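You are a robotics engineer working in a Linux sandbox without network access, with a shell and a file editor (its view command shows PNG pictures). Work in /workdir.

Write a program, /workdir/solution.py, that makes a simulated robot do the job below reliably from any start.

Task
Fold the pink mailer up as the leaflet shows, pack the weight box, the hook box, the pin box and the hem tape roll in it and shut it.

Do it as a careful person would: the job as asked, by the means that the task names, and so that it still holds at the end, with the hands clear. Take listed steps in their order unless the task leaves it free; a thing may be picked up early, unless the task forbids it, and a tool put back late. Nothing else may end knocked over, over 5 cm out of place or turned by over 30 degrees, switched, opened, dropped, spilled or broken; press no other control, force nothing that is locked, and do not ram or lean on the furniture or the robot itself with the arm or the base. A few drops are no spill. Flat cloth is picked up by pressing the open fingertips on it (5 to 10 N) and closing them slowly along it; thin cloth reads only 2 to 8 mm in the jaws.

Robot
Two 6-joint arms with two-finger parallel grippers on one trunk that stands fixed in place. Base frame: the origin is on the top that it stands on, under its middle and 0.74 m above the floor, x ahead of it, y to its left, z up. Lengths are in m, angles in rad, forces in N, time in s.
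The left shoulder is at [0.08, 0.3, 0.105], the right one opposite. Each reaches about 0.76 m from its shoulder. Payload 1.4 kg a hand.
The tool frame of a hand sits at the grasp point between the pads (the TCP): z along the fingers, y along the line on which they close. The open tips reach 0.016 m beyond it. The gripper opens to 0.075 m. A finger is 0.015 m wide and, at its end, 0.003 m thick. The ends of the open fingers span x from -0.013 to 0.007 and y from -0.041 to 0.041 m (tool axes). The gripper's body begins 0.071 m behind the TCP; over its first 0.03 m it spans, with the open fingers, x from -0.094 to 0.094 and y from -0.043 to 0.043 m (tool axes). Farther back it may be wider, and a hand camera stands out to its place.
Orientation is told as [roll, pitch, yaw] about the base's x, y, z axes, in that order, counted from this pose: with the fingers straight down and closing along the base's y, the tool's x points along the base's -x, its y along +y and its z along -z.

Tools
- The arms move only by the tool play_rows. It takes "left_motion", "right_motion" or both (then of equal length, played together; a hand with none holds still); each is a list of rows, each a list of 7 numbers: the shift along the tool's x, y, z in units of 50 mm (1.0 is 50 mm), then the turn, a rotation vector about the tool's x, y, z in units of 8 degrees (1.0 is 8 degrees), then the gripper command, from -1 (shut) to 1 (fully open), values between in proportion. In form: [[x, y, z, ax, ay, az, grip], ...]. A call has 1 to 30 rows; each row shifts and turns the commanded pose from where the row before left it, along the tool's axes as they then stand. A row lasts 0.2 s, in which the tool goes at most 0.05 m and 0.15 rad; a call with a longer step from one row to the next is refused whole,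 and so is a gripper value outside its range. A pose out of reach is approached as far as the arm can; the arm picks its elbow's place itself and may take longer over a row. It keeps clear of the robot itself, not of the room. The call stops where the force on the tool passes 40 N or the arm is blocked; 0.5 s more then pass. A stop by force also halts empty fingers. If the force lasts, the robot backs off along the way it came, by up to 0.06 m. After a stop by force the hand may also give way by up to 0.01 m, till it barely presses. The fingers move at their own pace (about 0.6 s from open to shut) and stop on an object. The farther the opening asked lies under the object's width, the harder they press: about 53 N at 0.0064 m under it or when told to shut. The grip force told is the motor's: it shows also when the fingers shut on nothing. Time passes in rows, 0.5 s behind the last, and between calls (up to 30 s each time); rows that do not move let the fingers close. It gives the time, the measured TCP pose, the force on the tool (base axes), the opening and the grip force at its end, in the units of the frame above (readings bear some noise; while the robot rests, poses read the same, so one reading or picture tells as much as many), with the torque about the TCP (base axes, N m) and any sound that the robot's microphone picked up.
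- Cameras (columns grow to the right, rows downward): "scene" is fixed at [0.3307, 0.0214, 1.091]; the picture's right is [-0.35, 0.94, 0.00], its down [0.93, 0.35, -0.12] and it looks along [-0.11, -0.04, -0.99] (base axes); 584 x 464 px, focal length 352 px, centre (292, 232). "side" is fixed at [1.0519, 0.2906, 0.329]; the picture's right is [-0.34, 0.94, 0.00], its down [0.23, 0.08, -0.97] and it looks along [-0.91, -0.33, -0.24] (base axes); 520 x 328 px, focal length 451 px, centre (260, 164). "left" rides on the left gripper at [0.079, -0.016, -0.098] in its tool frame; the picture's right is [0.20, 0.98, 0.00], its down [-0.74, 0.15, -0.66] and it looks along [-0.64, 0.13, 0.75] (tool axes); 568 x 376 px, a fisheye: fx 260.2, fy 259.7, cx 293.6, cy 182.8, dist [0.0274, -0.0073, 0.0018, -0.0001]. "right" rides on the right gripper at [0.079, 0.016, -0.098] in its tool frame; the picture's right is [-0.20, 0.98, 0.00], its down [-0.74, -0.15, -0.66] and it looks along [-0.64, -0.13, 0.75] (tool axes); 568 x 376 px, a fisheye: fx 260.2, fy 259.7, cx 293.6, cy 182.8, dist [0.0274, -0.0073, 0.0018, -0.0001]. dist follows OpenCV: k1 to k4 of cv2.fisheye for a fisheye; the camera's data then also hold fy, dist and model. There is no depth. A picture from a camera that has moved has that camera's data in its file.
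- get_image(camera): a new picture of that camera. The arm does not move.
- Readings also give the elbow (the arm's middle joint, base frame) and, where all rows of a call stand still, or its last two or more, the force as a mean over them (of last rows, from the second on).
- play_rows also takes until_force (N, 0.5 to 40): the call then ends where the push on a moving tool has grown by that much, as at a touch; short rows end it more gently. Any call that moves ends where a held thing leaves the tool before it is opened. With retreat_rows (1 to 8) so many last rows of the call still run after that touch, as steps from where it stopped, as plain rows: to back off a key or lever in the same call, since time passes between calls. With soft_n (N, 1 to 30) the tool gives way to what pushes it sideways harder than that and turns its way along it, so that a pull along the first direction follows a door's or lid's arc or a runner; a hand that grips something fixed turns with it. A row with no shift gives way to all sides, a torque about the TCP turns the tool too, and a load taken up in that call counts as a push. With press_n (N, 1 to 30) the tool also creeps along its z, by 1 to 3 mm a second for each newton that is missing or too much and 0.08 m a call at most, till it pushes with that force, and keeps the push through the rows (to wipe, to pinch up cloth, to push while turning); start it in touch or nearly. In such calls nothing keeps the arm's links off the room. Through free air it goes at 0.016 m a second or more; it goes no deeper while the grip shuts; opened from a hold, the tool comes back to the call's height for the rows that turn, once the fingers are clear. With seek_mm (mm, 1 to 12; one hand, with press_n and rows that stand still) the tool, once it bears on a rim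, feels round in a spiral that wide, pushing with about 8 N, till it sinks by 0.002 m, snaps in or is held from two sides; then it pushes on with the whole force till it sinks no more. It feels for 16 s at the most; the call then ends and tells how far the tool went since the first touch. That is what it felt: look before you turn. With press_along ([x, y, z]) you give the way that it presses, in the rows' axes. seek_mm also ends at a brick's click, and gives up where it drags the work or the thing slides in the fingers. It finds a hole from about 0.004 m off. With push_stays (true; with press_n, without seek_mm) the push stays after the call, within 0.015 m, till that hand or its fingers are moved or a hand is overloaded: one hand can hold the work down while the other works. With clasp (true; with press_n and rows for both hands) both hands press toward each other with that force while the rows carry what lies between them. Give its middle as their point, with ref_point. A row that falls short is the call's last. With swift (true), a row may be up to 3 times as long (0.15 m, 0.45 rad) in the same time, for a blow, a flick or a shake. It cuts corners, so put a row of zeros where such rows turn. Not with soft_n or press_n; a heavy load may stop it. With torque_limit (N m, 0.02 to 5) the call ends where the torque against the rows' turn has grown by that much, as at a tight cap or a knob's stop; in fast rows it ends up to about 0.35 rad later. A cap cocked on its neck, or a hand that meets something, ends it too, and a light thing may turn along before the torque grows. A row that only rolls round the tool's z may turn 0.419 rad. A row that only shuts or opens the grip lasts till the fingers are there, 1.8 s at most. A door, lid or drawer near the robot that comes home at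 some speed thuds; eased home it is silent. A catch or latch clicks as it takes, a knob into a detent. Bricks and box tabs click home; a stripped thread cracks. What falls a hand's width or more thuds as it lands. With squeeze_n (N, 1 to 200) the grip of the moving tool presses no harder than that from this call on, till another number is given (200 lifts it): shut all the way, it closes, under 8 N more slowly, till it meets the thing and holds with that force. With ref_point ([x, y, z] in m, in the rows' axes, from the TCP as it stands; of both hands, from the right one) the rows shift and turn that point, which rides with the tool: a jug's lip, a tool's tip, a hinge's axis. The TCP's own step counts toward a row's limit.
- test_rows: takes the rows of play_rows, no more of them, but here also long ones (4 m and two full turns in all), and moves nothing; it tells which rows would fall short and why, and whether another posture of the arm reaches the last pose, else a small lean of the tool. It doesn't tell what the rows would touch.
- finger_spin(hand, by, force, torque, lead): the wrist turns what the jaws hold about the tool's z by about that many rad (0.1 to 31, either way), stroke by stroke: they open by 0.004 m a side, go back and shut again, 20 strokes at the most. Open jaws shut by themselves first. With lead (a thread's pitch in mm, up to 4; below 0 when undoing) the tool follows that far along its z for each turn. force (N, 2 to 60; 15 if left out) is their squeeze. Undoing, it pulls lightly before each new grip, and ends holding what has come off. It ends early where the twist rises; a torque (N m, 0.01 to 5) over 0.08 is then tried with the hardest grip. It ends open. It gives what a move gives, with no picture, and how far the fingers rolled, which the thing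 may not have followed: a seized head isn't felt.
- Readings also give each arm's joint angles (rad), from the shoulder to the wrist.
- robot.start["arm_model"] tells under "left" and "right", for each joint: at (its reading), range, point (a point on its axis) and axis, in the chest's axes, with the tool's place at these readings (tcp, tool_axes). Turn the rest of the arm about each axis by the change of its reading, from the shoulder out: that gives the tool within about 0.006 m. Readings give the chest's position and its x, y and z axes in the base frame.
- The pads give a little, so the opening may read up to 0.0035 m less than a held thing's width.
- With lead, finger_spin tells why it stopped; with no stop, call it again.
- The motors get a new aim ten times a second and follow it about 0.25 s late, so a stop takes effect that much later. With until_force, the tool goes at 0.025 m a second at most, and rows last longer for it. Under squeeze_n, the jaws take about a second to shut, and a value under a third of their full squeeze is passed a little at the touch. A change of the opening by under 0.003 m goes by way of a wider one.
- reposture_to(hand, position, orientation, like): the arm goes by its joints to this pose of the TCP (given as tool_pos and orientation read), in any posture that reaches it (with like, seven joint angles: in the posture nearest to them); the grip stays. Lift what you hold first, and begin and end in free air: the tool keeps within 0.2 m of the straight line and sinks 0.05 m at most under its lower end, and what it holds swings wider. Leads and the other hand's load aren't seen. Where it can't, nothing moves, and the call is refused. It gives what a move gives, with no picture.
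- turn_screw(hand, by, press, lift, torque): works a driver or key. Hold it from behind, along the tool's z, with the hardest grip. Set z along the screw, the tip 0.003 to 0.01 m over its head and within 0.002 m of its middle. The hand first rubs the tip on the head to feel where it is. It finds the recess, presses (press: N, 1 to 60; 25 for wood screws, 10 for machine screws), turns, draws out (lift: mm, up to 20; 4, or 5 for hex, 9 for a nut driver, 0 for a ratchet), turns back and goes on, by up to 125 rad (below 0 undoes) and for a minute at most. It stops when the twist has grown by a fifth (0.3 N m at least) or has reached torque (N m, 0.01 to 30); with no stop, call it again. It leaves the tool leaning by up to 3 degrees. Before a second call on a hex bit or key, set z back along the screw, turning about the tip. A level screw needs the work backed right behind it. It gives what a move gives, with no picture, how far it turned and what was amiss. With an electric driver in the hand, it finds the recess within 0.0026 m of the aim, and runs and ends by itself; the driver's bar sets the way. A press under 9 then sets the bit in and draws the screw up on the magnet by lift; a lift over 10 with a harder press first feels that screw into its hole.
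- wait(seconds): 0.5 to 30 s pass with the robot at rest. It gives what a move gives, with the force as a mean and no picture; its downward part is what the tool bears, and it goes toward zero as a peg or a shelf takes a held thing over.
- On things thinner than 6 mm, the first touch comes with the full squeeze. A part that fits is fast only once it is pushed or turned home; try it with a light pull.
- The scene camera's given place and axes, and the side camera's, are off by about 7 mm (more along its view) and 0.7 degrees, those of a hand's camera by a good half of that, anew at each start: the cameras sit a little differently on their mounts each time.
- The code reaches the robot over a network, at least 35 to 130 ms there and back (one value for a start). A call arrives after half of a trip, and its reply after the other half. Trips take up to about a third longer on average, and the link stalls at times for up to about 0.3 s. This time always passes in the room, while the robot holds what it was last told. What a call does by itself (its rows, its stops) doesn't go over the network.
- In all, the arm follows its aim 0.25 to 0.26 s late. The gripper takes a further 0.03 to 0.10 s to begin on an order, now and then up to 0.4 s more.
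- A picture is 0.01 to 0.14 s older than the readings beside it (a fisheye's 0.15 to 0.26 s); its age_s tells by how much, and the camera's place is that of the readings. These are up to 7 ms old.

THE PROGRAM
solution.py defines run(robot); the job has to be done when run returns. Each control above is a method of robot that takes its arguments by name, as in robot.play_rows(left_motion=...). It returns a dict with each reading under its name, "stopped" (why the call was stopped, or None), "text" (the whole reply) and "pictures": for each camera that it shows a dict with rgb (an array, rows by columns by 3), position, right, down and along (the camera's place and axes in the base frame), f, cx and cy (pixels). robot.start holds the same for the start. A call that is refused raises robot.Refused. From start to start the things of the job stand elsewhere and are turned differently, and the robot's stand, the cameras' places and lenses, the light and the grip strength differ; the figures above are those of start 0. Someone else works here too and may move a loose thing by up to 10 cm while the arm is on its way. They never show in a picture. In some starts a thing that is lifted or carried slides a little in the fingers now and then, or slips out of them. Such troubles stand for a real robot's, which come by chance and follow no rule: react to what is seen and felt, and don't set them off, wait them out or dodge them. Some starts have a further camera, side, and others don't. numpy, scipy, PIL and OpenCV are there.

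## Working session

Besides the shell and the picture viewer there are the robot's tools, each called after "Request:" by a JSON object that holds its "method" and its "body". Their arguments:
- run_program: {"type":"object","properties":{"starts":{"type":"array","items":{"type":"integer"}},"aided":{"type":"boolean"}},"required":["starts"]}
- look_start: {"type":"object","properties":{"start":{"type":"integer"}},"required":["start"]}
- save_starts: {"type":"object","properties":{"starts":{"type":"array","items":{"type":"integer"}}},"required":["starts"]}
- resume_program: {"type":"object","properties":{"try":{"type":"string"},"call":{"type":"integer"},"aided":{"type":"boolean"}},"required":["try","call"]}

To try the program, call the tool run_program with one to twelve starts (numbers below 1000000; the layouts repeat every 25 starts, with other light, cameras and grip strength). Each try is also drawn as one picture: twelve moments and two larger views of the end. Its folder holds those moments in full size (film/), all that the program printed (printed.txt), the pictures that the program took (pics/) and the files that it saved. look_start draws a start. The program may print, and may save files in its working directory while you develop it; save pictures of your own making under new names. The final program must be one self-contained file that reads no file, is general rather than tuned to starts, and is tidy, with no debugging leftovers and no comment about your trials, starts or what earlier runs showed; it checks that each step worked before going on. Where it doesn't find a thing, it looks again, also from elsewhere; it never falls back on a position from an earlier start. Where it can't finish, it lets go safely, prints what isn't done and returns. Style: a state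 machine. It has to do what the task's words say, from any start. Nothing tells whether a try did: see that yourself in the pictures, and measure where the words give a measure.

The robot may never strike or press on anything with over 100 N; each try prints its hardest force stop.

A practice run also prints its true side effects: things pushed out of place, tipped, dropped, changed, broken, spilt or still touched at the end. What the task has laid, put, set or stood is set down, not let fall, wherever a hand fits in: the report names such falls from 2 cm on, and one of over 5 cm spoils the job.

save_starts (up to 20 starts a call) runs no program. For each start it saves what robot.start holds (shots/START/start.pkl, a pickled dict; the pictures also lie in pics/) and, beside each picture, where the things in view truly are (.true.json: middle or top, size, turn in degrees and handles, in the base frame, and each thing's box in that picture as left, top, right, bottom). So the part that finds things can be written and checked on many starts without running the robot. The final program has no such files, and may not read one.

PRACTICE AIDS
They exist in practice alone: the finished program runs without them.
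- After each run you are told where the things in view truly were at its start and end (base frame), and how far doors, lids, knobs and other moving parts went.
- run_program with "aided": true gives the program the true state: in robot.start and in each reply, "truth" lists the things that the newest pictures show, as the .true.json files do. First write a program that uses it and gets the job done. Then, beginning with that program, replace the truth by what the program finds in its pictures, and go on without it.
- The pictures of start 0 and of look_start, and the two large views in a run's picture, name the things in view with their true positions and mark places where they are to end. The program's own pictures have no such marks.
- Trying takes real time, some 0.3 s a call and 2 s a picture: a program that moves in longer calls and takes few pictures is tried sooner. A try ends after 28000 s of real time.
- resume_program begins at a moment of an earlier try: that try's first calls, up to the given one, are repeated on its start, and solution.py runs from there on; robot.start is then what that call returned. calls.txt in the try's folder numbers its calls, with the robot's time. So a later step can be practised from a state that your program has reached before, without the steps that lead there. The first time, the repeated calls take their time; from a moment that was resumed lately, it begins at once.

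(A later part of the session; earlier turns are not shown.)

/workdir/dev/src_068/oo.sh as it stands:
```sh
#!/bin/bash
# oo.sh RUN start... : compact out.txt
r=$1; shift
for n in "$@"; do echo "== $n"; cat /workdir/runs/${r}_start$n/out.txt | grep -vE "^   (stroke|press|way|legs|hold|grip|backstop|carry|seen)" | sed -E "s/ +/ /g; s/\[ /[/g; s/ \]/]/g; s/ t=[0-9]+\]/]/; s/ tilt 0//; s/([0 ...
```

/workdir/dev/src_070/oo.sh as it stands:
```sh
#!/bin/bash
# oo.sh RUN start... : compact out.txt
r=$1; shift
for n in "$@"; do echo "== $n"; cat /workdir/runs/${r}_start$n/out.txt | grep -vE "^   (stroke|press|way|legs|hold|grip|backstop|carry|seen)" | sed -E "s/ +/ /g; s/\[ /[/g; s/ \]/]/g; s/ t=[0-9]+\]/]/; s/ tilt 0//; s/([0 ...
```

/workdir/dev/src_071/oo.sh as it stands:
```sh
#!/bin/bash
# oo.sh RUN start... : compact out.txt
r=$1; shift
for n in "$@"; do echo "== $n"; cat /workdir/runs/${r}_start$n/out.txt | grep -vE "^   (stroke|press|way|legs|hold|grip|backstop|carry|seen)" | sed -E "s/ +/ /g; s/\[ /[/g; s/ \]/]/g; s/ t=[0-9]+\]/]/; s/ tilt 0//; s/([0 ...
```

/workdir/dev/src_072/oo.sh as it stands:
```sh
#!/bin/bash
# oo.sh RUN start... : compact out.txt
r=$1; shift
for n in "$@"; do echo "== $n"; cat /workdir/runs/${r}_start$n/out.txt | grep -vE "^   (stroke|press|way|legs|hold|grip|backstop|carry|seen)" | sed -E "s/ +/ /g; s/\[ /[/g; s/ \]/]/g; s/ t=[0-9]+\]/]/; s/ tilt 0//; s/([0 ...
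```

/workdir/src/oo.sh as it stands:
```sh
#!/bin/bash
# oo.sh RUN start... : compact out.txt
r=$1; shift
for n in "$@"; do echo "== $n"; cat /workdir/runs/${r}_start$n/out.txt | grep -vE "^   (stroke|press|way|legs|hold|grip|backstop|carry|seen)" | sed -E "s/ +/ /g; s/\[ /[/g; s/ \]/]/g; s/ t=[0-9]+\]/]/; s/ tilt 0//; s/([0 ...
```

```bash
cd /workdir/src; cat f_job.py
```

```text
# ---------------------------------------------------------------- the folds, in the mailer's frame

BALANCE = vec(0, 50, 0)
FRICTION = 0.6
PIN = 7.0
WINGS = ('left lid wing', 'right lid wing')

# Rolling in a side flap. Each stage gives the box's roll, the angles of the flap's three creases and the leading
# finger's place on the inner wall (along, depth).
LIFTING = [(10, -4, 0, 0, 92, 30), (10, -4, 0, 0, 90, -22), (10, -4, 0, 0, 50, -21), (0, 12, 5, 5, 48, -9)]
RAISING = [(0, 35, 9, 8, 46, -3), (0, 62, 7, 6, 45, -2), (0, 86, 6, 5, 45, -2)]
ROLLING = [(0, 90, 35, 9, 45, -2), (0, 90, 70, 10, 45, -2), (0, 90, 97, 28, 45, -2), (0, 90, 98, 50, 50, -2),
           (0, 90, 98, 58, 57, -2)]
FLAP_MISHAPS = [(90, 72, 107), (50, 52, 61), (60, 55, 10), (8, 60, 6), (0, 0, 0)]


def flap_parts(end):
    return [f'{end} {part}' for part in ('outer wall', 'wall top', 'inner wall')]


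def end_parts(end):
    return flap_parts(end) + [f'{end} front ear', f'{end} back ear']


class Grip:
    """A pinch on a standing panel: the hand's pose in the mailer's frame once the creases are at the angles."""

    def __init__(self, panel, angles, pose):
        self.panel, self.angles, self.pose = panel, angles, pose
        self.wide = 62.0 if 'tuck' in panel else 40.0

    def found(self, mailer):
        """The hand's pose for taking hold of the panel as it stands; a wall or flap turns to the fingers by itself."""
        wanted = Mailer(Frame(), self.angles).panel_frames()[self.panel]
        pose = mailer.panel_frames()[self.panel] @ wanted.inverse() @ self.pose
        return pose if 'ear' in self.panel else Frame(mailer.frame.R @ self.pose.R, pose.p)


def front_grips(angle):
    """Grips on the front wall; a positive tilt leans the hand toward the nearer end."""
    hinge = Frame(about(EX, 90 - angle), (0, -HALF_WIDTH, 0))
    return [Grip('front wall', {'front wall': angle}, hinge @ at_tip(lean(180 * (x > 0), tilt, camera), vec(x, 0, 36)))
            for x in (-50, 50) for tilt in (-30, -15, 0, 15, 30) for camera in (0, 180)]


def ear_grips(end):
    ear = f'{end} back ear'
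    return [Grip(ear, {'back wall': 91, ear: 90}, at_tip(lean(90, tilt, -90), vec(END[end] * EAR_HINGE, 20, 26)))
            for tilt in (15, 25, 35)]


def end_grips(end):
    wall = f'{end} outer wall'
    return [Grip(wall, {wall: 90}, at_tip(lean(90, tilt, camera), vec(END[end] * 94.5, y, 32)))
            for y in (-25, 0, 25) for tilt in (-15, 0, 15, 30) for camera in (-90, 90)]


FRONT_GRIPS = front_grips(86)
STEEP_GRIPS = front_grips(102)
EAR_GRIPS = {end: ear_grips(end) for end in SIDES}
END_GRIPS = {end: end_grips(end) for end in SIDES}


def hand_stage(side, poses, blocks, gap, push=(0, 0, 0)):
    return Stage(side, np.array([pose.R for pose in poses]), np.array([pose(TIP) for pose in poses]), blocks, gap, push)


def held_panels(grip):
    return end_parts(grip.panel.split()[0]) if 'outer' in grip.panel else [grip.panel] + ['lid'] * ('tuck' in grip.panel)


def gripping(side, grips, shape):
    """The grips as one stage."""
    return hand_stage(side, [grip.pose for grip in grips], shape.folded(grips[0].angles).blocks(held_panels(grips[0])), 20.0)


def finding(side, grips, shape, push=(0, 0, 0)):
    """The grips on the panel as it stands, as one stage."""
    return hand_stage(side, [grip.found(shape) for grip in grips], shape.blocks(held_panels(grips[0])), 20.0, push)


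def riding(side, shape, panel, point, force=None, blocks=()):
    """The fingertips at a place on the flat blank, carried along by a panel; force is added to what the crease needs."""
    part, frame = PANELS[panel], shape.panel_frames()[panel]
    if force is not None:
        force += crease_torque(panel, shape.angles[panel]) / ((point - part.hinge) @ part.outward)
    return pointing(side, frame(point), shape.blocks() + list(blocks), frame.R[:, 2] * (force or 0))


def wall_stages(shape, wall):
    """Stages that get under a wall, push it over and down, and let it spring back; and what the holder keeps clear of.

    The way in under the back wall is at the lid's far corner, and from there down behind the rising lid.
    """
    back = wall == 'back wall'

    def raised(angles):
        return shape.folded(angles) if angles[wall] > shape.angles[wall] - 10 else shape

    def bent(angle):
        """The lid bends back where it meets the holding hand."""
        return shape.folded({wall: angle, 'lid': -1.25 * max(0, angle - 103) * back})

    def behind(angle, depth, pushing=True):
        force = back * np.interp(angle, (60, 100, 130), (1, 2, 7)) if pushing else None
        return riding('right', bent(angle), wall, vec(48, 113 * PANELS[wall].outward[1], depth), force)

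    if back:
        path = [(0, 0, 112, 285, 25), (0, 0, 106, 280, -20), (0, 0, 74, 254, -22), (18, 12, 72, 246, -12),
                (34, 18, 68, 215, -12), (48, 12, 60, 170, -12)]
        entry = [riding('right', raised({wall: angle, 'lid': lid}), 'lid', vec(*point)) for angle, lid, *point in path]
    else:
        path = [(0, 48, -150, 25), (0, 48, -146, -20), (0, 48, -121, -24), (30, 48, -114, -14)]
        entry = [riding('right', raised({wall: angle}), wall, vec(*point)) for angle, *point in path]
    stops = [(65, -5), (90, -5), (115, -3), (133, -3), (138, -4)] + [(144, -4), (149, -4)] * (not back)
    over = [behind(*stop) for stop in stops]
    away = [behind(*stop, False) for stop in ((stops[-1][0] - 15, -9), (105, -9), (80, -35))]
    if back:
        leaning = [block for angle in (55, 75) for block in shape.folded({wall: angle, 'lid': -22}).blocks()]
        away[1:] = [behind(90, -16, False), pointing('right', vec(150, 112, 30), leaning)]
    clear = bent(110).blocks() + bent(stops[-1][0]).blocks(('lid', 'tuck flap') + WINGS)
    return entry + over + away, pressing('left', vec(45, -13, CARD) if back else vec(35, 22, CARD), clear, -EZ * 10)


def ear_stages(shape, ear):
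    """Stages that lead the fingertips down behind an ear and round its crease, low enough not to tip its wall."""
    x, y = PANELS[ear].outward[0], PANELS[PANELS[ear].parent].outward[1]
    side, start, peak = ear.split()[0], shape.angles[ear], 153 if 'front' in ear else 165
    if 'front' in ear and start < 25:
        start = min(start, -36)
    wings = [block for tipped in (-8, 5, 18)
             for block in shape.folded({'back wall': min(95, shape.angles['back wall'] + tipped)}).halo(WINGS, 10)]

    def behind(angle, depth, height, force=None):
        point = vec(x * 136, y * (HALF_WIDTH + height), depth)
        return riding(side, shape.folded({ear: angle}), ear, point, force, wings)

    entry = shape.panel_frames()[ear](vec(x * 136, y * (HALF_WIDTH + 25), -22))
    if start < 0:
        along = vec(x * (EAR_HINGE + 40 * cosd(start)), y * (HALF_WIDTH + 25), 57 * sind(start) - 24)
        entry = shape.panel_frames()[PANELS[ear].parent](along)
    first = max(start + 15, 0)
    angles = np.linspace(first, peak, int((peak - first) / 22) + 2)
    pushes = [behind(angle, -5, np.interp(angle, (70, 120), (15, 32)), 0) for angle in angles]
    return ([pointing(side, entry, shape.blocks() + wings + shape.halo([ear], 8))] + pushes
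            + [behind(peak - 20, -7, 50), behind(peak - 40, -7, 80)])


def rolled(end, roll):
    """The mailer's frame with one end raised, the other end's crease staying on the table."""
    pivot, R = vec(-END[end] * HALF_LENGTH, 0, 0), about(EY, -END[end] * roll)
    return Frame(R, pivot - R @ pivot)


def flap_stops(shape, side):
    """The stages that a side flap has yet to go through."""
    outer, top, inner = (shape.angles[part] for part in flap_parts(side))
    if max(outer, top + inner - 20) < 22:
        return LIFTING + RAISING + ROLLING
    outer, curl = (90, min(top + inner, 80)) if outer > 75 else (outer, min(top + inner, 120))
    now = min(curl, 55), max(curl - 55, 0)
    ahead = [(0, max(wall, outer), *max((top, inner), now, key=sum), along, depth)
             for _, wall, top, inner, along, depth in RAISING + ROLLING]
    return [(0, outer, *now, 45, -26)] + list(dict.fromkeys(ahead))


def flap_stages(shape, side, stops):
    """One finger stands a side flap up and rolls it in; once it curls, the other finger keeps the outer wall upright."""
    (outer, _, inner), end, stages = flap_parts(side), END[side], []
    ways = [(y, sway, camera) for y in (-12, 0, 12) for sway in (-36, -24, -12, 0, 12, 24, 36) for camera in (-90, 90)]
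    ys, sways, _ = np.array(ways).T
    for roll, wall, top, curl, along, depth in stops:
        state = shape.moved(rolled(side, roll)).folded(dict(zip(flap_parts(side), (wall, top, curl))))
        frames = state.panel_frames()
        leading = frames[inner](vec(end * (INNER_HINGE + along), 0, depth))
        push = frames[inner].R[:, 2] * np.interp(wall + top, (0, 90, 125), (0, 1.3, 2.8)) * (depth > -10)
        tilt, gap = np.interp(wall + top, (92, 125), (55, 40)), np.interp(wall, (35, 62, 86), (0, 20, 60))
        if top + curl > 60:
            height = np.interp(wall + top + curl, (160, 215, 246), (50, 42, 16))
            span = leading - frames[outer](vec(end * (HALF_LENGTH + height), 0, min(-2, depth / 2)))
            tilt, gap = np.degrees(np.arctan2(span[2], -end * span[0])), np.linalg.norm(span) - 4
            push = push + frames[outer].R[:, 2] * 1.5 * (depth > -10) - EZ * np.interp(top + curl, (80, 125), (0, 2.5))
        axes = np.array([lean(90 + 90 * end, min(tilt, 60), camera) @ about(EY, sway) for _, sway, camera in ways])
        tips = leading + vec(end * cosd(tilt), 0, -sind(tilt)) * (gap / 2 + 2) + axes[:, :, 2] * 3 + ys[:, None] * EY
        blocks = state.blocks(end_parts(side)) + state.halo(WINGS + ('lid',), 15)
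        stages.append(Stage(side, axes, tips, blocks, min(gap, FULL_GAP), push, (sways / 35) ** 2 + ((ys - 12) / 8) ** 2))
    return stages


# ---------------------------------------------------------------- packing

OVER = Frame(p=EZ * 78)


def placing_stages(side, notion, place, blocks):
    """The notion's grips with it held over a place, and standing there."""
    return [hand_stage(side, [raised @ place @ grip for grip in notion.grips()], blocks, notion.width)
            for raised in (OVER, Frame())]


def carrying_stages(side, start, goal, load, gap, blocks):
    """Stages from one hand pose to another that keep a load (points in the tool's frame) low and clear of things."""
    outward, heights = np.mgrid[-160:161:20, 45:215:14].reshape(2, -1)
    stages = []
    for q in np.linspace(joints_of(side, start), joints_of(side, goal), int(np.linalg.norm(goal.p - start.p) / 28) + 3)[1:-1]:
        pose = tool_frame(side, q)
        tips = pose(TIP) * [1, 1, 0] + np.outer(outward, vec(np.cos(q[0]), np.sin(q[0]), 0)) + np.outer(heights, EZ)
        gaps = block_gaps(tips[:, None] + (load - TIP) @ pose.R.T, 0, blocks)
        stages.append(Stage(side, np.array([pose.R] * len(tips)), tips, blocks, gap,
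                            bias=shortfall(gaps, 16, 2) + (heights / 70) ** 2))
    first, last = (hand_stage(side, [pose], [], gap) for pose in (start, goal))
    return [first] + stages + [last]


def sweep_stages(side, shape):
    """The open fingers go down in front of the first two boxes and push them to the back."""
    return [hand_stage(side, [at_tip(lean(90, tilt, -90), vec(0, y, z)) for tilt in (6, 12, 18, 24, 30)], shape.blocks(), 70)
            for y, z in ((-42, 90), (-40, 13), (11, 13), (-5, 13), (-25, 90))]


# ---------------------------------------------------------------- shutting, in the mailer's frame

def tuck_pinches(side, slants, places):
    """Hand poses on the flat blank that pinch the tuck flap, coming from its free edge or slanting in from the side."""
    flat = [np.column_stack([np.cross(closing, -EY), closing, -EY]) for closing in (EZ, -EZ)]
    return [at_tip(about(EZ, -END[side] * slant) @ R, vec(END[side] * x, TUCK_HINGE + y, CARD / 2))
            for slant in slants for R in flat for x, y in places]


def tuck_grips(side):
    upright = {'back wall': 89, 'lid': 0, 'tuck flap': 0}
    frame = Mailer(Frame(), upright).panel_frames()['tuck flap']
    return [Grip('tuck flap', upright, frame @ pose) for pose in tuck_pinches(side, (15, 30, 45, 60), [(-25, 18), (0, 18)])]


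TUCK_GRIPS = {side: tuck_grips(side) for side in SIDES}


def wing_angles(first, peak=146):
    return np.linspace(first + 10, peak, max(1, int((peak - first) / 22) + 1))


def wing_stages(shape, side):
    """Stages that lead the fingertips round a lid wing's crease from behind, and let it spring back."""
    wing = f'{side} lid wing'

    def behind(angle, depth, force=None):
        return riding(side, shape.folded({wing: angle}), wing,
                      vec(END[side] * np.interp(angle, (10, 35, 100), (124, 129, 123)), 203, depth), force)

    first = shape.angles[wing]
    pushes = [behind(angle, -4, 0) for angle in wing_angles(first)]
    return [behind(first, -26)] + pushes + [behind(126, -8), behind(105, -9), behind(80, -30)]


CREASED = {'lid': 7, 'tuck flap': 50}
TUCK_STOPS = [(-5, 0), (-10, 25), (-14, 50), (-14, 75), (-14, 100), (8, 78), (26, 60), (42, 48), (16, 52)]


def tuck_stages(shape, side):
    """The lid's and the tuck flap's angles while a pinch creases the flap, then draws the lid and its wings down."""
    pinches, stages = tuck_pinches(side, (15, 30, 45, 60, 75), [(x, 26) for x in (0, 25, 50)]), []
    for lid, tuck in TUCK_STOPS:
        state = shape.folded({'lid': lid, 'tuck flap': tuck})
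        frame = state.panel_frames()['tuck flap']
        stages.append(hand_stage(side, [frame @ pinch for pinch in pinches], state.blocks(['tuck flap']), 3.0, -EZ * 2))
    return stages + [hand_stage(side, [frame @ Frame(p=EY * 46) @ pinch for pinch in pinches], state.blocks(['tuck flap']), 36.0)]


# Shutting with one open hand: the front finger bears the tuck flap down and bends it in, the rear finger joins in to
# lower the lid and then presses it home alone. Each stage gives the lid's and the flap's angle, and then either the
# hand's tilt and gap or how far the rear finger stays off the lid.
LOWERING = [(30, 66, 0, 62), (43, 74, 0, 62)]
TUCKING = [(47, 92, 9), (51, 107, 6), (55, 115, 0), (64, 114, -1), (72, 112, -1)]
HOMING = [(75, 102, 17, 50), (79, 98, 6, 60), (85, 93, 3, 64), (92, 89, 0, 64)]


def shut_stages(shape, side):
    ways, stages = [(sway, camera) for sway in (-36, -24, -12, 0, 12, 24, 36) for camera in (0, 180)], []
    first = shape.angles['lid'], shape.angles['tuck flap'] + 3, 0, 62
    for row in [first] + [row for row in LOWERING if row[0] > first[0] + 8] + TUCKING + HOMING:
        lid, tuck, *hand = row
        state = shape.folded({'lid': lid, 'tuck flap': tuck})
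        frames = state.panel_frames()
        front = frames['tuck flap'](vec(0, TUCK_HINGE + 37, 1))
        rear = frames['lid'](vec(0, TUCK_HINGE - 37, -hand[0] if row in TUCKING else 1))
        if row in TUCKING:
            hand = np.degrees(np.arctan2(*(rear - front)[:0:-1])), np.linalg.norm(rear - front)
        tilt, gap = hand
        half = vec(0, cosd(tilt), sind(tilt)) * gap / 2
        tips = rear - half if row in HOMING else front + half
        if row in HOMING:
            push = -EZ * np.interp(lid, (76, 92), (2, 7))
        else:
            push = frames['tuck flap'].R[:, 2] * 0.065 * np.clip(tuck - 52, 0, 50) - EZ * (lid > 52)
        axes = np.array([lean(90, tilt, camera) @ about(EY, sway) for sway, camera in ways])
        blocks = state.blocks(('lid', 'tuck flap', 'front wall') + WINGS)
        stages.append(Stage(side, axes, tips, blocks, gap, push, np.array([(sway / 24) ** 2 for sway, _ in ways])))
    return stages


def backstop_stages(shape, side):
    """Stages that set the fingertips behind the back wall."""
    blocks = [block for lid in (36, 72) for block in shape.folded({'lid': lid}).moved(Frame(p=-EY * 7)).blocks()]
    return [pointing(side, vec(0, HALF_WIDTH + away, 48), blocks, -EY * force) for away, force in ((26, 0), (-1, 4))]
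```

```bash
cd /workdir/src; W=420 ./oo.sh 073 106 115 108 117 118 100
```

```text
== 106

survey the table @0 | gauge [0 1] -0 edges 37 0 [0,0,0,-1,1,2] [-1,-1,1,0,0,0] | spot 44 pin box scene [2 -4] 0.87 [508 97 5] | spot 44 weight box scene [0 -4] 0.81 [446 144 5] | spot 44 hem tape roll scene [1 -4] 0.93 [448 15 5]
front wall @44 | [78] [230,-104] 45 fw=93 lfe=-38 rfe=-38
back wall @78 | st 62 [195 -35] 245 [22,27] | [88] [233,-108] 45 fw=102 | [97] [223,-49] -172 fw=93 | [106] [223,-48] -172 fw=101 | [114] [200,-43] -116 fw=93 | [130] [200,-43] -116 bw=73 lid=-22
right front ear @130 | st 22 [300 -35] 275 [11,0] | [139] [199,-43] -116 tilt 1 fw=86 | [143] [296,-37] -85 tilt 1 bw=68 | [154] [299,-35] -85 rfe=93
right back ear @154 | st 37 [297 -36] 275 [37,0] | [163] [296,-35] -85 bw=57 rbe=85
left front ear @163 | st 11 [293 -34] 275 [11,0] | [185] [294,-35] -85 lfe=89
left back ear @185 | st 49 [230 -95] 285 [39,0] | [199] [230,-97] -74 tilt 1 lbe=94
roll in the left wall @199 | st 42 [290 -45] 270 [32,1] | [216] [291,-54] -90 rbe=92 | [220] [292,-53] -91 tilt 1 bw=88 | [229] OFF [0 6] 0 [303,-53] -99 low=88 lwt=6 liw=5 rfe=88 rbe=84 | in [fold_flap,refer] | the mailer has moved | [236] {low: 46} [304,-51] -98 low=50
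roll in the left wall @241 | st 35 [270 -65] 270 [26,0] | [245] [304,-51] -99 bw=73 | [250] {low: 55} [308,-52] -99 tilt 1 low=45 | [267] [278,-70] -92 rbe=92 | [271] OFF [1 7] -0 {low: 49} [277,-72] -90 tilt 2 | [298] OFF [-2 5] -1 {liw: 111,rbe: -15,lwt: 71,} [261,-91] -81 tilt 1 bw=86 rbe=104
roll in the left wall @298 | st 24 [266 -87] 277 [24,0] | [302] {liw: 114,rbe: -16,lwt: 75,low: 28} [260,-92] -80 tilt 1 low=18 liw=-2 | [339] {rbe: -19,lwt: 73,low: 66} [258,-99] -77 low=29 |LEFT [roll in the left wall] | [339] END [258,-99] -77 fw=87 bw=82 lid=-22 lfe=89 lbe=93 low=29 rfe=88 rbe=108 | [(weig,[-442,224,14],0),(hook,[-340,215,15],0),(pin ,[-435,302,14],0),(hem ,[-334,294,15],0)] | [349] {low: 67} [25

== 115

survey the table @0 | gauge [10 2] -1 edges 34 0 [-1,0,0,-3,0,6] [0,-1,1,-2,2,1]
front wall @44 | [88] [227,-103] 44 fw=92 lfe=-33 rfe=-33
back wall @88 | st 58 [195 -15] 245 [23,22] | [97] [230,-107] 44 fw=102 | [106] [221,-34] -158 fw=92 | [115] [224,-39] -157 fw=101 | [123] [193,-23] -115 fw=92 | [140] [192,-23] -115 bw=74 lid=-23
right front ear @140 | st 20 [300 -55] 275 [9,0] | [149] [195,-24] -115 fw=86 | [153] [285,-56] -85 bw=68 | [163] [288,-54] -84 rfe=91
right back ear @163 | st 42 [297 -55] 275 [38,4] | [185] [286,-54] -84 bw=55 rbe=86
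left front ear @185 | st 9 [293 -53] 275 [9,0] | ! 202 stopped in row 8 (left hand): the force on the tool passed its limit at 40 N (the readings are from after the stop); the commanded pose is now the measured one [stopped in row 8 (left hand): the force on the tool passed its limit at 40 N (the readings are from after the stop); the commanded pose is now the measured one] | in [fold_ear,run,move,play] | the arm was
left back ear @216 | st 44 [295 -52] 275 [44,0] | [233] [284,-54] -84 lbe=93
roll in the left wall @233 | st 38 [293 -53] 275 [38,0] | [245] [285,-55] -83 rbe=90 | [249] [286,-53] -85 tilt 1 bw=90 | [258] {lwt: -37,low: 38,lfe: 105} [282,-59] -86 tilt 1 lwt=31 | ! 264 stopped in row 6 (left hand): the held thing left the tool; the commanded pose is now the measured one [stopped in row 6 (left hand): the held thing left the tool; the commanded pose is now the measured one] | ! 275 stopped in r
roll in the left wall @287 | st 25 [300 -64] 274 [21,0] | [290] [288,-66] -84 bw=74 | [298] {lwt: 40,low: 101,lfe: 105} [287,-67] -82 tilt 1 bw=88 | [323] OFF [-10 -23] -5 {low: 74,lfe: 105} [289,-74] -80 
roll in the left wall @323 | st 24 [273 -67] 274 [24,0] | [327] {lwt: 41,low: 74,lfe: 105} [288,-74] -80 tilt 5 | ! 338 stopped in row 7 (left hand): the held thing left the tool; the commanded pose is now the measured one [stopped in row 7 (left hand): the held thing left the tool; the commanded pose is now the measured one] | ! 341 stopped in row 5 (left hand): the held thing left the tool; the commanded pose is no

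== 108

survey the table @0 | gauge [10 2] 0 edges 38 0.71 [1,1,0,0,-1,0] [0,-1,1,-3,0,1]
front wall @45 | [83] [218,-189] 43 fw=94 lfe=-39 rfe=-39
back wall @83 | st 96 [195 -115] 230 [37,50] | [92] [221,-192] 43 fw=101 | [101] [185,-134] 128 fw=94 | [111] [182,-136] 128 fw=85 | [137] [182,-113] -127 bw=68
right front ear @137 | st 19 [260 -115] 290 [8,0] | [143] [182,-113] -127 lid=-39 | [152] [250,-122] -71 rfe=-49 | [163] [252,-120] -70 rfe=90
right back ear @163 | st 46 [230 -95] 285 [36,0] | [178] [223,-102] -76 bw=50 rbe=82
left front ear @178 | st 25 [290 -135] 285 [13,0] | [208] [280,-132] -75 lfe=92
left back ear @208 | st 54 [250 -175] 285 [40,0] | [222] [243,-180] -75 lbe=95
roll in the left wall @222 | st 58 [250 -145] 240 [20,19] | [256] [241,-149] -121 bw=90 | [268] [242,-150] -122 low=88 lwt=6 liw=5 | ! 278 None [heard: click,click] | [283] [242,-151] -121 lbe=90 lwt=80 liw=99
roll in the right wall @283 | st 33 [270 -10] 300 [23,0] | [317] [258,-8] -60 rbe=89 row=85 rwt=7 riw=6 | ! 326 None [heard: click,click] | [331] [257,-4] -60 row=90 rwt=80 riw=99
set the box near the tray @331 | spot 332 pin box scene [95 -76] 0.48 [-76 144 5] | st 24 [255 -40] 240 [0,2,5,1,8] | handle [-60.0,20.0,40]
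pack the weight box @341 | spot 343 weight box left [9 -0] 0.75 [-284 10 5]
pack the hook box @350 | spot 352 hook box left [9 0] 0.95 [-291 -97 5] | spot 360 hook box left [-5 -0] 0.88 [44 4 3]
push the first two boxes back @360
pack the pin box @367 | spot 369 pin box left [11 -7] 0 [-205 -2 5] | spot 371 pin box left [7 3] 1.05 [-205 -2 5]
pack the hem tape roll @378 | spot 380 hem tape roll left [4 -0] 0.92 [-212 -105 5]
set the box between the arms @387 | st 146 [295 -20] 255 [14,0,109,9] | handle [0.0,20.0,40]
fold the right lid wing @403 | in [fold_wing,__init__] | a place is out of reach
fold the right lid wing @412 | in [fold_wing,__init__] | a place is out of reach
fold the right lid wing @419 | in [fold_wing,__init__] | a place is out of reach |LEFT [fold the right lid wing] | [426] END [281,-28] -106 fw=86 bw=87 lid=-38 lfe=90 lbe=90 low=90 lwt=79 liw=100 rfe=90 rbe=90 row=90 rwt=80 riw=99 | [(weig,[-38,33,12],0),(hook,[48,32,13],0),(pin ,[-30,-24,12],0),(hem ,[38,-27,13],0)]

== 117

survey the table @0 | gauge [3 1] 0 edges 35 0.91 [1,0,1,1,-1,2] [0,-1,1,-2,1,-2] | spot 45 hook box scene [4 2] 0.92 [373 102 5] | spot 45 weight box scene [4 1] 0.81 [475 106 5] | spot 45 pin box scene [5 1] 0.97 [479 28 5] | spot 45 hem tape roll scene [5 1] 0.96 [378 23 5]
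front wall @45 | [92] [192,-144] 43 fw=92 lfe=-32 rfe=-32
back wall @92 | st 87 [175 -75] 230 [29,41] | [101] [192,-142] 42 fw=85 | [118] [137,-196] 142 tilt 1 fw=101 | [126] [175,-85] -132 fw=92 | [145] [167,-60] -117 bw=65
right front ear @145 | st 18 [280 -75] 290 [8,0] | [151] [167,-60] -117 lid=-40 | [156] [166,-61] -117 fw=86 | [160] [275,-78] -71 rfe=-39 | [170] [280,-74] -70 rfe=92
right back ear @170 | st 41 [210 -95] 270 [32,0] | [175] [209,-97] -90 bw=61 | [185] [206,-99] -91 bw=52 rbe=90
left front ear @185 | st 41 [190 -95] 240 [10,15] | [213] [187,-100] -121 lfe=90
left back ear @213 | st 57 [190 -97] 240 [44,13] | [222] [187,-100] -121 lbe=93
roll in the left wall @222 | st 56 [230 -105] 270 [36,11] | [251] [229,-107] -91 rbe=103 | [255] [226,-107] -92 bw=89 | [264] OFF [1 -8] 0 [234,-106] -99 low=87 lwt=6 liw=5 rbe=96 | ! 274 None [heard: click,click] | [280] [236,-105] -98 lwt=79 liw=100
roll in the right wall @280 | st 32 [270 30] 300 [21,0] | [284] [237,-103] -99 rbe=90 | [312] [272,27] -60 row=88 rwt=7 riw=6 | ! 318 stopped in row 4 (right hand): the held thing left the tool; the commanded pose is now the measured one [stopped in row 4 (right hand): the held thing left the tool; the commanded pose is now the measured one] | ! 322 None [heard: click,click] | [327] [268,35] -60 rwt=80 riw=99
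set the box near the tray @327 | spot 328 hook box scene [-95 -1] 0.49 [-165 113 5] | spot 328 weight box scene [5 0] 0.82 [-196 210 5] | spot 328 pin box scene [5 1] 1 [-122 234 5] | spot 328 hem tape roll scene False 0.31 [-89 138 5] | st 23 [255 -20] 240 [0,2,5,1,7] | handle [-60.0,20.0,40]
pack the weight box @337 | spot 339 weight box left [4 -4] 0.71 [-334 -76 5] | spot 347 weight box left False 0.09 [-43 1 3]
pack the hook box @347 | spot 349 hook box left False 0.07 [-232 -102 5] | in [pack,transfer,transfer,approach] | the hook box is no longer where it was
pack the hook box @359 | spot 362 hook box left [3 -4] 0.91 [-233 -100 5] | spot 364 hook box left [5 -2] 0.84 [-233 -100 5]
push the first two boxes back @372
pack the pin box @379 | spot 381 pin box left [2 -6] 0 [-317 -2 5] | spot 388 pin box left [-106 34] 0 [-32 -26 3] | in [pack] | the pin box has not stayed in the box
pack the pin box @397 | spot 399 pin box left [-90 59] 0.65 [-32 -24 3] | spot 401 pin box left [-97 58] 0.57 [-32 -24 3] | in [pack,transfer,transfer,pick_up] | the fingers missed the pin box
pack the pin box @411
pack the hem tape roll @413 | spot 415 hem tape roll left False 0.12 [-216 -34 5] | in [pack,transfer,transfer,approach] | the hem tape roll is no longer where it was
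pack the hem tape roll @424 | spot 426 hem tape roll left [3 -3] 0.92 [-216 -34 5] | spot 428 hem tape roll left False 0.17 [-216 -34 5] | in [pack,transfer,transfer,approach] | the hem tape roll is no longer where it was
pack the hem tape roll @437 | spot 439 hem tape roll left [3 -4] 0.91 [-216 -34 5] | spot 441 hem tape roll left False 0.18 [-216 -34 5] | in [pack,transfer,transfer,approach] | the hem tape roll is no longer where it was |LEFT [pack the hem tape roll] | [450] END [257,-22] -122 fw=86 bw=87 lid=-41 lfe=90 lbe=90 low=90 lwt=80 liw=100 llw=-2 rfe=90 rbe=90 row=90 rwt=80 riw=99 | [(weig,[-41,35,12],0),(hook,[46,34,13],0

== 118

survey the table @0 | gauge [7 2] 0 edges 34 0.79 [0,0,1,-1,-2,2] [0,-1,1,-2,1,2] | spot 45 weight box scene [1 -5] 0 [361 4 5]
front wall @45 | [92] [190,-144] 44 fw=93 lfe=-36 rfe=-36
back wall @92 | st 85 [175 -95] 230 [35,38] | [101] [193,-147] 44 fw=103 | [111] [141,-193] 86 fw=93 | [120] [137,-193] 86 fw=85 | [150] [153,-80] -115 bw=67 lid=-48
right front ear @150 | st 18 [280 -75] 290 [8,0] | [178] [275,-73] -70 rfe=92
right back ear @178 | st 43 [230 -35] 285 [34,0] | [183] [224,-39] -75 bw=63 | [192] [224,-39] -75 bw=53 rbe=86
left front ear @192 | st 22 [230 -37] 285 [22,0] | [215] [225,-39] -76 lfe=87
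left back ear @215 | st 50 [210 -135] 285 [36,1] | [230] [207,-136] -75 tilt 2 lbe=84
roll in the left wall @230 | st 48 [210 -105] 255 [28,6] | [263] [206,-110] -107 bw=91 | [275] [209,-112] -109 lbe=89 low=86 lwt=6 liw=6 | ! 284 None [heard: click,click] | [290] [207,-111] -108 lwt=80 liw=99
roll in the right wall @290 | st 33 [250 50] 300 [23,0] | [321] [244,50] -60 row=88 rwt=7 riw=6 | ! 329 None [heard: click,click] | [334] [243,55] -60 low=90 rwt=79 riw=100
set the box near the tray @334 | spot 335 pin box scene False 0.12 [-78 209 5] | spot 335 weight box scene False 0 [-40 141 5] | spot 335 hook box scene False 0.07 [49 190 5] | st 19 [255 -60] 240 [0,3,5,1,3] | handle [-60.0,20.0,40]
pack the weight box @344 | spot 346 weight box left [-3 -1] 0.78 [-244 -18 5]
pack the hook box @353 | spot 363 hook box left [4 -1] 0.84 [43 1 3]
push the first two boxes back @363
pack the pin box @370 | spot 372 pin box left [-4 -2] 1.03 [-320 -16 5]
pack the hem tape roll @379
set the box between the arms @389 | st 63 [275 0] 270 [21,0,0,34] | handle [0.0,20.0,40]
fold the right lid wing @405 | [413] {tf: -18} [248,-6] -90 lid=-15 tf=18 | [427] {tf: -17} [226,2] -93 lid=-25 tf=26 rlw=14 | [435] {tf: -25} [198,11] -93 lid=-36 tf=34 rlw=64 | [443] OFF [5 -0] -1 {tf: -23} [195,10] -92 rlw=123 | [453] {rlw: 15,} [194,9] -91 rlw=78
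set the box between the arms @453 | st 44 [275 0] 270 [27,0,9] | handle [0.0,21.0,40] | [457] {rlw: 15,} [195,8] -91 tf=29 | [475] OFF [3 -2] -0 [264,0] -91 
fold the left lid wing @475 | [484] {tf: -15} [246,1] -92 tilt 1 lid=-13 tf=15 | [497] {tf: -26} [211,-8] -91 tilt 1 lid=-28 tf=28 llw=18 | [503] {tf: -27} [210,-8] -91 tilt 1 llw=79 | [508] {llw: -15,tf: -28} [209,-8] -91 tilt 2 llw=112 | [517] OFF [-5 -3] -0 {tf: -26} [208,-8] -92 tilt 2 llw=81
fold the tuck flap @517 | handier {left: 940.0,right: 92.0} | [533] [199,-5] -91 lid=6 tf=48 rwt=91 riw=89
shut the lid @533 | handier {left: 729.0,right: 286.0} | [536] [199,-5] -91 lwt=90 | [540] [199,-5] -91 lid=25 tf=94 rwt=95 riw=85 | [543] OFF [3 -2] 1 [199,-5] -91 liw=89 | [581] OFF [4 -0] 1 {rlw: 15} [161,5] -93 lid=18 rlw=71
shut the lid @581 | handier {left: 7286.0,right: 11803.0} | st 25 [275 20] 240 [13] | handle [309.0,111.0,81] | ! 583 stopped in row 5 (right hand): the held thing left the tool; the commanded pose is now the measured one [stopped in row 5 (right hand): the held thing left the tool; the commanded pose is now the measured one] | in [handier,move_to_finish,move_box,bring,park,go,travel,play] | the arm was held up: stop
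shut the lid @595 | handier {left: 53459.0,right: 40606.0} | st 25 [275 20] 240 [13] | handle [3750.0,93.0,963] | [607] [122,-4] -84 rlw=80 | [624] [263,19] -119 lid=24 tf=105 | ! 630 stopped in row 1 (right hand): the held thing left the tool; the commanded pose is now the measured one [stopped in row 1 (right hand): the held thing left the tool; the commanded pose is now the measured one] | [657] OFF [2 7] 1 {tf: 2

== 100

survey the table @0 | gauge [-1 6] -0 edges 36 0 [0,0,1,-1,-1,2] [-2,0,1,2,-2,3] | spot 45 hem tape roll scene [-1 -4] 0.95 [494 -35 5] | spot 45 weight box scene [99 -10] 0.54 [418 69 5] | spot 45 pin box scene [-1 -5] 0.86 [496 67 5]
front wall @45 | [81] [183,-145] 43 fw=90 lfe=-26 rfe=-26
back wall @81 | st 56 [195 -35] 245 [25,17] | [90] [189,-151] 43 fw=104 | [99] [260,-31] -173 fw=90 | [108] [261,-30] -173 fw=86 | [132] [207,-49] -117 bw=75 lid=-25
right front ear @132 | st 21 [240 5] 290 [10,0] | [157] [242,-6] -71 tilt 1 rfe=94
right back ear @157 | st 46 [230 -75] 270 [38,0] | [172] [232,-75] -89 bw=58 rbe=86
left front ear @172 | st 26 [270 -35] 285 [16,0] | [199] [275,-42] -75 lfe=86
left back ear @199 | st 55 [250 -95] 285 [46,0] | [204] [254,-96] -74 tilt 2 | [213] [252,-99] -75 tilt 1 lbe=92
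roll in the left wall @213 | st 61 [230 -65] 255 [29,23] | [247] [231,-69] -106 bw=90 | [256] OFF [0 -5] 0 [226,-71] -103 low=87 lwt=6 liw=6 | ! 271 None [heard: click,click] | ! 274 None [left hand would fall short: row 4,5,6 (row 4: the arm would meet the other arm; short by 0.016 m and 0 rad; another posture of the arm reaches the last pose)] | eased [left] {left: 19} | [279] [216,-76] -99 lwt=80 liw=99
roll in the right wall @279 | st 38 [270 70] 285 [26,1] | ! 280 None [right hand would fall short: row 6,7 (row 6: the arm would meet the other arm; short by 0.016 m and 0 rad; no clear posture reaches the last pose from here; it does with the to] | eased [right] {right: 17} | ! 281 None [right hand would fall short: row 6,7 (row 6: the arm would meet the other arm; short by 0.016 m and 0 rad; no clear posture reache
set the box near the tray @327 | spot 328 hem tape roll scene [3 -2] 0.95 [-175 119 5] | spot 328 pin box scene [3 -3] 0.84 [-269 158 5] | st 39 [255 -20] 240 [0,2,4,1,24] | handle [-60.0,20.0,40]
pack the weight box @337 | spot 339 weight box left [2 -6] 0.88 [-362 -181 5]
pack the hook box @347 | spot 349 hook box left [1 -5] 1.02 [-266 -141 5]
push the first two boxes back @357
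pack the pin box @364 | spot 367 pin box left [2 -7] 1.03 [-390 -107 5]
pack the hem tape roll @375 | spot 377 hem tape roll left [1 -5] 0.95 [-296 -69 5]
set the box between the arms @385 | st 59 [275 0] 270 [27,0,0,24] | handle [0.0,20.0,40]
fold the right lid wing @401 | [409] [268,-4] -91 lid=-5 tf=8 | [421] [261,1] -94 rlw=14 | [429] [256,4] -96 lid=-10 tf=12 rlw=76 | [437] [256,4] -96 rlw=126 | [447] [256,4] -96 rlw=90
fold the left lid wing @447 | [461] [253,3] -95 lid=-5 tf=7 | [473] [241,4] -94 lid=-9 llw=19 | [478] [239,3] -93 llw=74 | [485] [238,3] -93 tf=11 llw=116 | [495] {rlw: 15,llw: 15} [238,3] -94 llw=83
fold the tuck flap @495 | [499] {rlw: 17,} [238,3] -94 lid=-14 | handier {left: 276.0,right: 113.0} | [513] {rlw: 15,} [237,4] -91 lid=14 tf=48
shut the lid @513 | handier {left: 227.0,right: 37.0} | [521] {rlw: 15} [237,4] -91 lid=45 tf=69 llw=88 | [547] {rlw: 15} [226,2] -91 lid=91 tf=89 |LEFT [] | [547] END [226,2] -91 fw=86 bw=91 lid=91 tf=89 lfe=90 lbe=90 low=90 lwt=81 liw=98 llw=89 rfe=90 rbe=90 row=90 rwt=80 riw=100 rlw=89 | [(weig,[-38,34,12],0),(hook,[46,32,13],0),(pin ,[-31,-23,12],0),(hem ,[37,-25,13],0)]
```

```bash
cd /workdir/src; cat tl.py pv.py; cat dev_job.py; grep -n "tray" ../runs/073_start100/out.txt | head; ls ../runs/073_start100 | head -20
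```

```text
"""tl.py RUN_START a b [creases]: per call, true angles and the fingertips in the mailer's frame."""
exec(open('/workdir/src/lib.py').read())
exec(open('/workdir/src/dev_rig.py').read().split("class Spy")[0].replace("_out = open('out.txt', 'w')","_out=sys.stdout"))
def load(run): return pickle.load(open(glob.glob(f'/workdir/runs/{run.replace("_","_start")}/log.pkl')[0],'rb'))
def state_of(e):
    st=unplain(e['state']); rig=Rig.__new__(Rig); rig.__dict__.update(st['rig']); rig.reply=e['last']; t=st['spy']['things']['pink mailer']
    return st,rig,Mailer(st['spy']['G']@Frame.flat(t['centre'][0]*1e3,t['centre'][1]*1e3,t['yaw']),e['angles']),t
if __name__=='__main__':
    L=load(sys.argv[1]); a,b=map(int,sys.argv[2:4]); names=sys.argv[4].split(','); sides=[s for s in SIDES if s[0] in (sys.argv[5:] or ['lr'])[0]]
    I=lambda v:' '.join('%d'%round(x) for x in v)
    for e in L:
        if a<=e['n']<=b and e['name'] not in('get_image','start'):
            st,rig,m,t=state_of(e); F=m.frame
            print(e['n'],I([*F.p[:2],F.yaw]),'t%d'%t['tilt'] if t['tilt'] else '',' '.join(f"{SHORT[n]}={e['angles'][n]:.0f}"+'?'*(n not in e['fresh']) for n in CREASES if SHORT[n] in names),
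              *[f"| {s[0]} {I(F.local(rig.pose(s)(TIP)))} ({I(F.R.T@rig.lag(s))}) F {I(F.R.T@rig.load(s))} g{rig.gap(s):.0f}" for s in sides],e['r'].get('heard','') , 'STOP'*bool(e['r'].get('stopped')))
"""pv.py RUN_START n n ...: pictures with the true mailer drawn on them."""
__name__='x'; exec(open('/workdir/src/tl.py').read())
def eyes_at(L,e):
    st,rig,m,t=state_of(e); rig.robot=Still(L[0]['r']); eyes=Eyes.__new__(Eyes); eyes.__dict__.update(st['eyes']); eyes.rig=rig
    if 'lenses' not in L[0]: L[0]['lenses']={s:Picture(s,L[0]['r']['pictures'][s]) for s in SIDES}
    eyes.lenses=L[0]['lenses']; return eyes,m,st
def picture_at(L,n):
    e=L[n]; eyes,m,st=eyes_at(L,e); (c,d),=e['r']['pictures'].items()
    return eyes.take(c,(),dict(d,rgb=cv2.imdecode(np.frombuffer(d['rgb'],'u1'),1))),m,eyes
if sys.argv[0].endswith('pv.py'):
    L=load(sys.argv[1]); ims=[]
    for n in sys.argv[2:]:
        p,m,_=picture_at(L,int(n)); ims.append(draw(p,m))
    sheet(ims,min(3,len(ims)))
def dev_job(spy,truthful=True,slow=False):
    job=spy.job=Job(spy); rig,eyes=job.rig,job.eyes; fake=isinstance(spy.robot,globals().get('Fake',int))
    if STATE:
        for o,k in ((job,'job'),(rig,'rig'),(eyes,'eyes')): o.__dict__.update(unplain(STATE[k]))
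        if job.tray[1][2]==0: job.tray[1][2]=-100
        if 'folding' in STATE['job']: rig.clicks=0
    shown=dict(spy.angles); real_track=getattr(eyes,'track',None); real_calibrate=eyes.calibrate; real_spot=job.spot
    true=lambda n:spy.G@Frame(about(EZ,spy.things[n]['yaw']),vec(*spy.things[n]['centre'][:2],spy.things[n].get('foot_top_z',[0])[0])*1e3)
    def track(pictures,expected,doubt,*a,**k):
        if fake: return expected[0]
        if 'pink mailer' not in spy.things: return real_track(pictures,expected,doubt,*a,**k)
        truth=spy.mailer(); got=real_track(pictures,expected,doubt,*a,**k)
        LOOKS.append(plain(dict(n=spy.n,cameras=[p.camera for p in pictures],expected=expected,doubt=doubt,truth=truth,fresh=sorted(spy.fresh),got=got,number=spy.number,a=a,k=k)))
        changed=[n for n in spy.fresh if abs(spy.angles[n]-shown[n])>4]; shown.update({n:spy.angles[n] for n in changed})
        if truthful:
            if changed or slow: spy.tell('',None if slow else changed)
            return Mailer(truth.frame,{**expected[0].angles,**{n:truth.angles[n] for n in spy.fresh}})
        d=truth.frame.inverse()@got.frame; bad={SHORT[n]:round(got.angles[n]-truth.angles[n]) for n in spy.fresh if abs(got.angles[n]-truth.angles[n])>8}
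        off=np.linalg.norm(d.p)>4.5 or abs(d.yaw)>2
        if changed or bad or off or slow: spy.tell((f'OFF {d.p[:2]} {d.yaw:.1f} ' if off else '')+(str(bad) if bad else ''),None if slow else changed)
        return got
    eyes.track=track
    if fake: eyes.stray=lambda p:np.zeros(3); eyes.moved=lambda *a:False
    def calibrate(pictures,blank):
        if not fake: blank=real_calibrate(pictures,blank)
        if 'pink mailer' in spy.things:
            if fake: return spy.mailer()
            d=spy.mailer().frame; spy.G=blank.frame@d.inverse(); print('   gauge',blank.frame.p[:2]-d.p[:2],round(spy.G.yaw,1),'edges',min(n for n,_ in eyes.note[:-2]),max(e or 9 for _,e in eyes.note[:-2]),*[np.degrees(rig.bias[c]).round().astype(int).tolist() for c in SIDES])
        return blank
    eyes.calibrate=calibrate
    def spot(name,pictures,near,reach):
        if fake: job.notions[name]=moved.get(name) or true(name); NOTIONS[name].score=1; return True
        found=real_spot(name,pictures,near,reach)
        if name in spy.things:
            d=true(name).inverse()@job.notions[name] if found else None
            if not found or np.linalg.norm(d.p[:2])>4 or spy.things[name]['tilt']>3: print('    spot',spy.n,name,pictures[0].camera,found and d.p[:2],round(NOTIONS[name].score,2),'tilt',spy.things[name]['tilt'],job.mailer.frame.local(true(name).p).round())
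        return found
    job.spot=spot; moved={}; real_transfer=job.transfer
    def transfer(name,*a): real_transfer(name,*a); moved[name]=job.notions[name]
    job.transfer=transfer
    if fake:
        globals()['find_tray']=lambda pictures:Frame.flat(*true('notions order tray').p[:2],spy.things['notions order tray']['yaw'])
        spy.robot.job=job
        def follow(stages,*a,**k):
            for aims in stages: rig.play(rig.paired_rows(aims))
        rig.follow=follow
    R=lambda:job.mailer.frame.R.T
    def run(side,aims):
        for k,a in enumerate(aims):
            rig.move(side,[a]); spy.tell(f'{k} err {R()@(rig.pose(side)(TIP)-a.pose(TIP))} load {R()@rig.load(side)} |{np.linalg.norm(a.push):.1f}|')
    def together(aims):
        rig.play(rig.paired_rows(aims),True); side=next(iter(aims)); a=aims[side]
        spy.tell(f'err {R()@(rig.pose(side)(TIP)-a.pose(TIP))} load {R()@rig.load(side)} ff {R()@a.push} gap {a.gap:.0f}/{rig.gap(side):.1f}')
    rig.watch=lambda lags,extra: slow and spy.tell(' '.join(f'{s[0]} lag {R()@l} x {R()@extra[s]} ff {R()@(rig.told[s].push-extra[s])}' for s,l in lags.items()))
    if slow and not fake: job.together=together; job.run=run
    return job
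def dev_states(spy,job,until=None,tries=3):
    states=states_of(job)
    for k,s in enumerate(states):
        def act(k=k,a=s.act,s=s):
            spy.number=k; print('   @',k,spy.n,round(spy.last['t']))
            if type(spy.robot).__name__=='Fake' and s.tries==1: spy.robot.keep(spy)
            try: a()
            except Trouble as e: print('   in',[x.name for x in traceback.extract_tb(e.__traceback__)][2:]); raise
        s.act=act
        if k<spy.number and not any(s.name in t.needs for t in states[spy.number:]): s.done=lambda:True
    left=work_through(job,states[:until],tries); print('LEFT',[s.name for s in left][:1])
    if 'pink mailer' in spy.things and not type(spy.robot).__name__=='Fake':
        F=spy.mailer().frame; spy.fresh=set(CREASES); spy.tell('END'); print('    ',[(n[:4],F.local(spy.G(np.array(t['centre'])*1e3)).round().astype(int).tolist(),t['tilt']) for n,t in spy.things.items() if n in NOTIONS])
91:set the box near the tray
calls.txt
film
film.png
log.pkl
looks.pkl
out.txt
pics
printed.txt
solution.py
```

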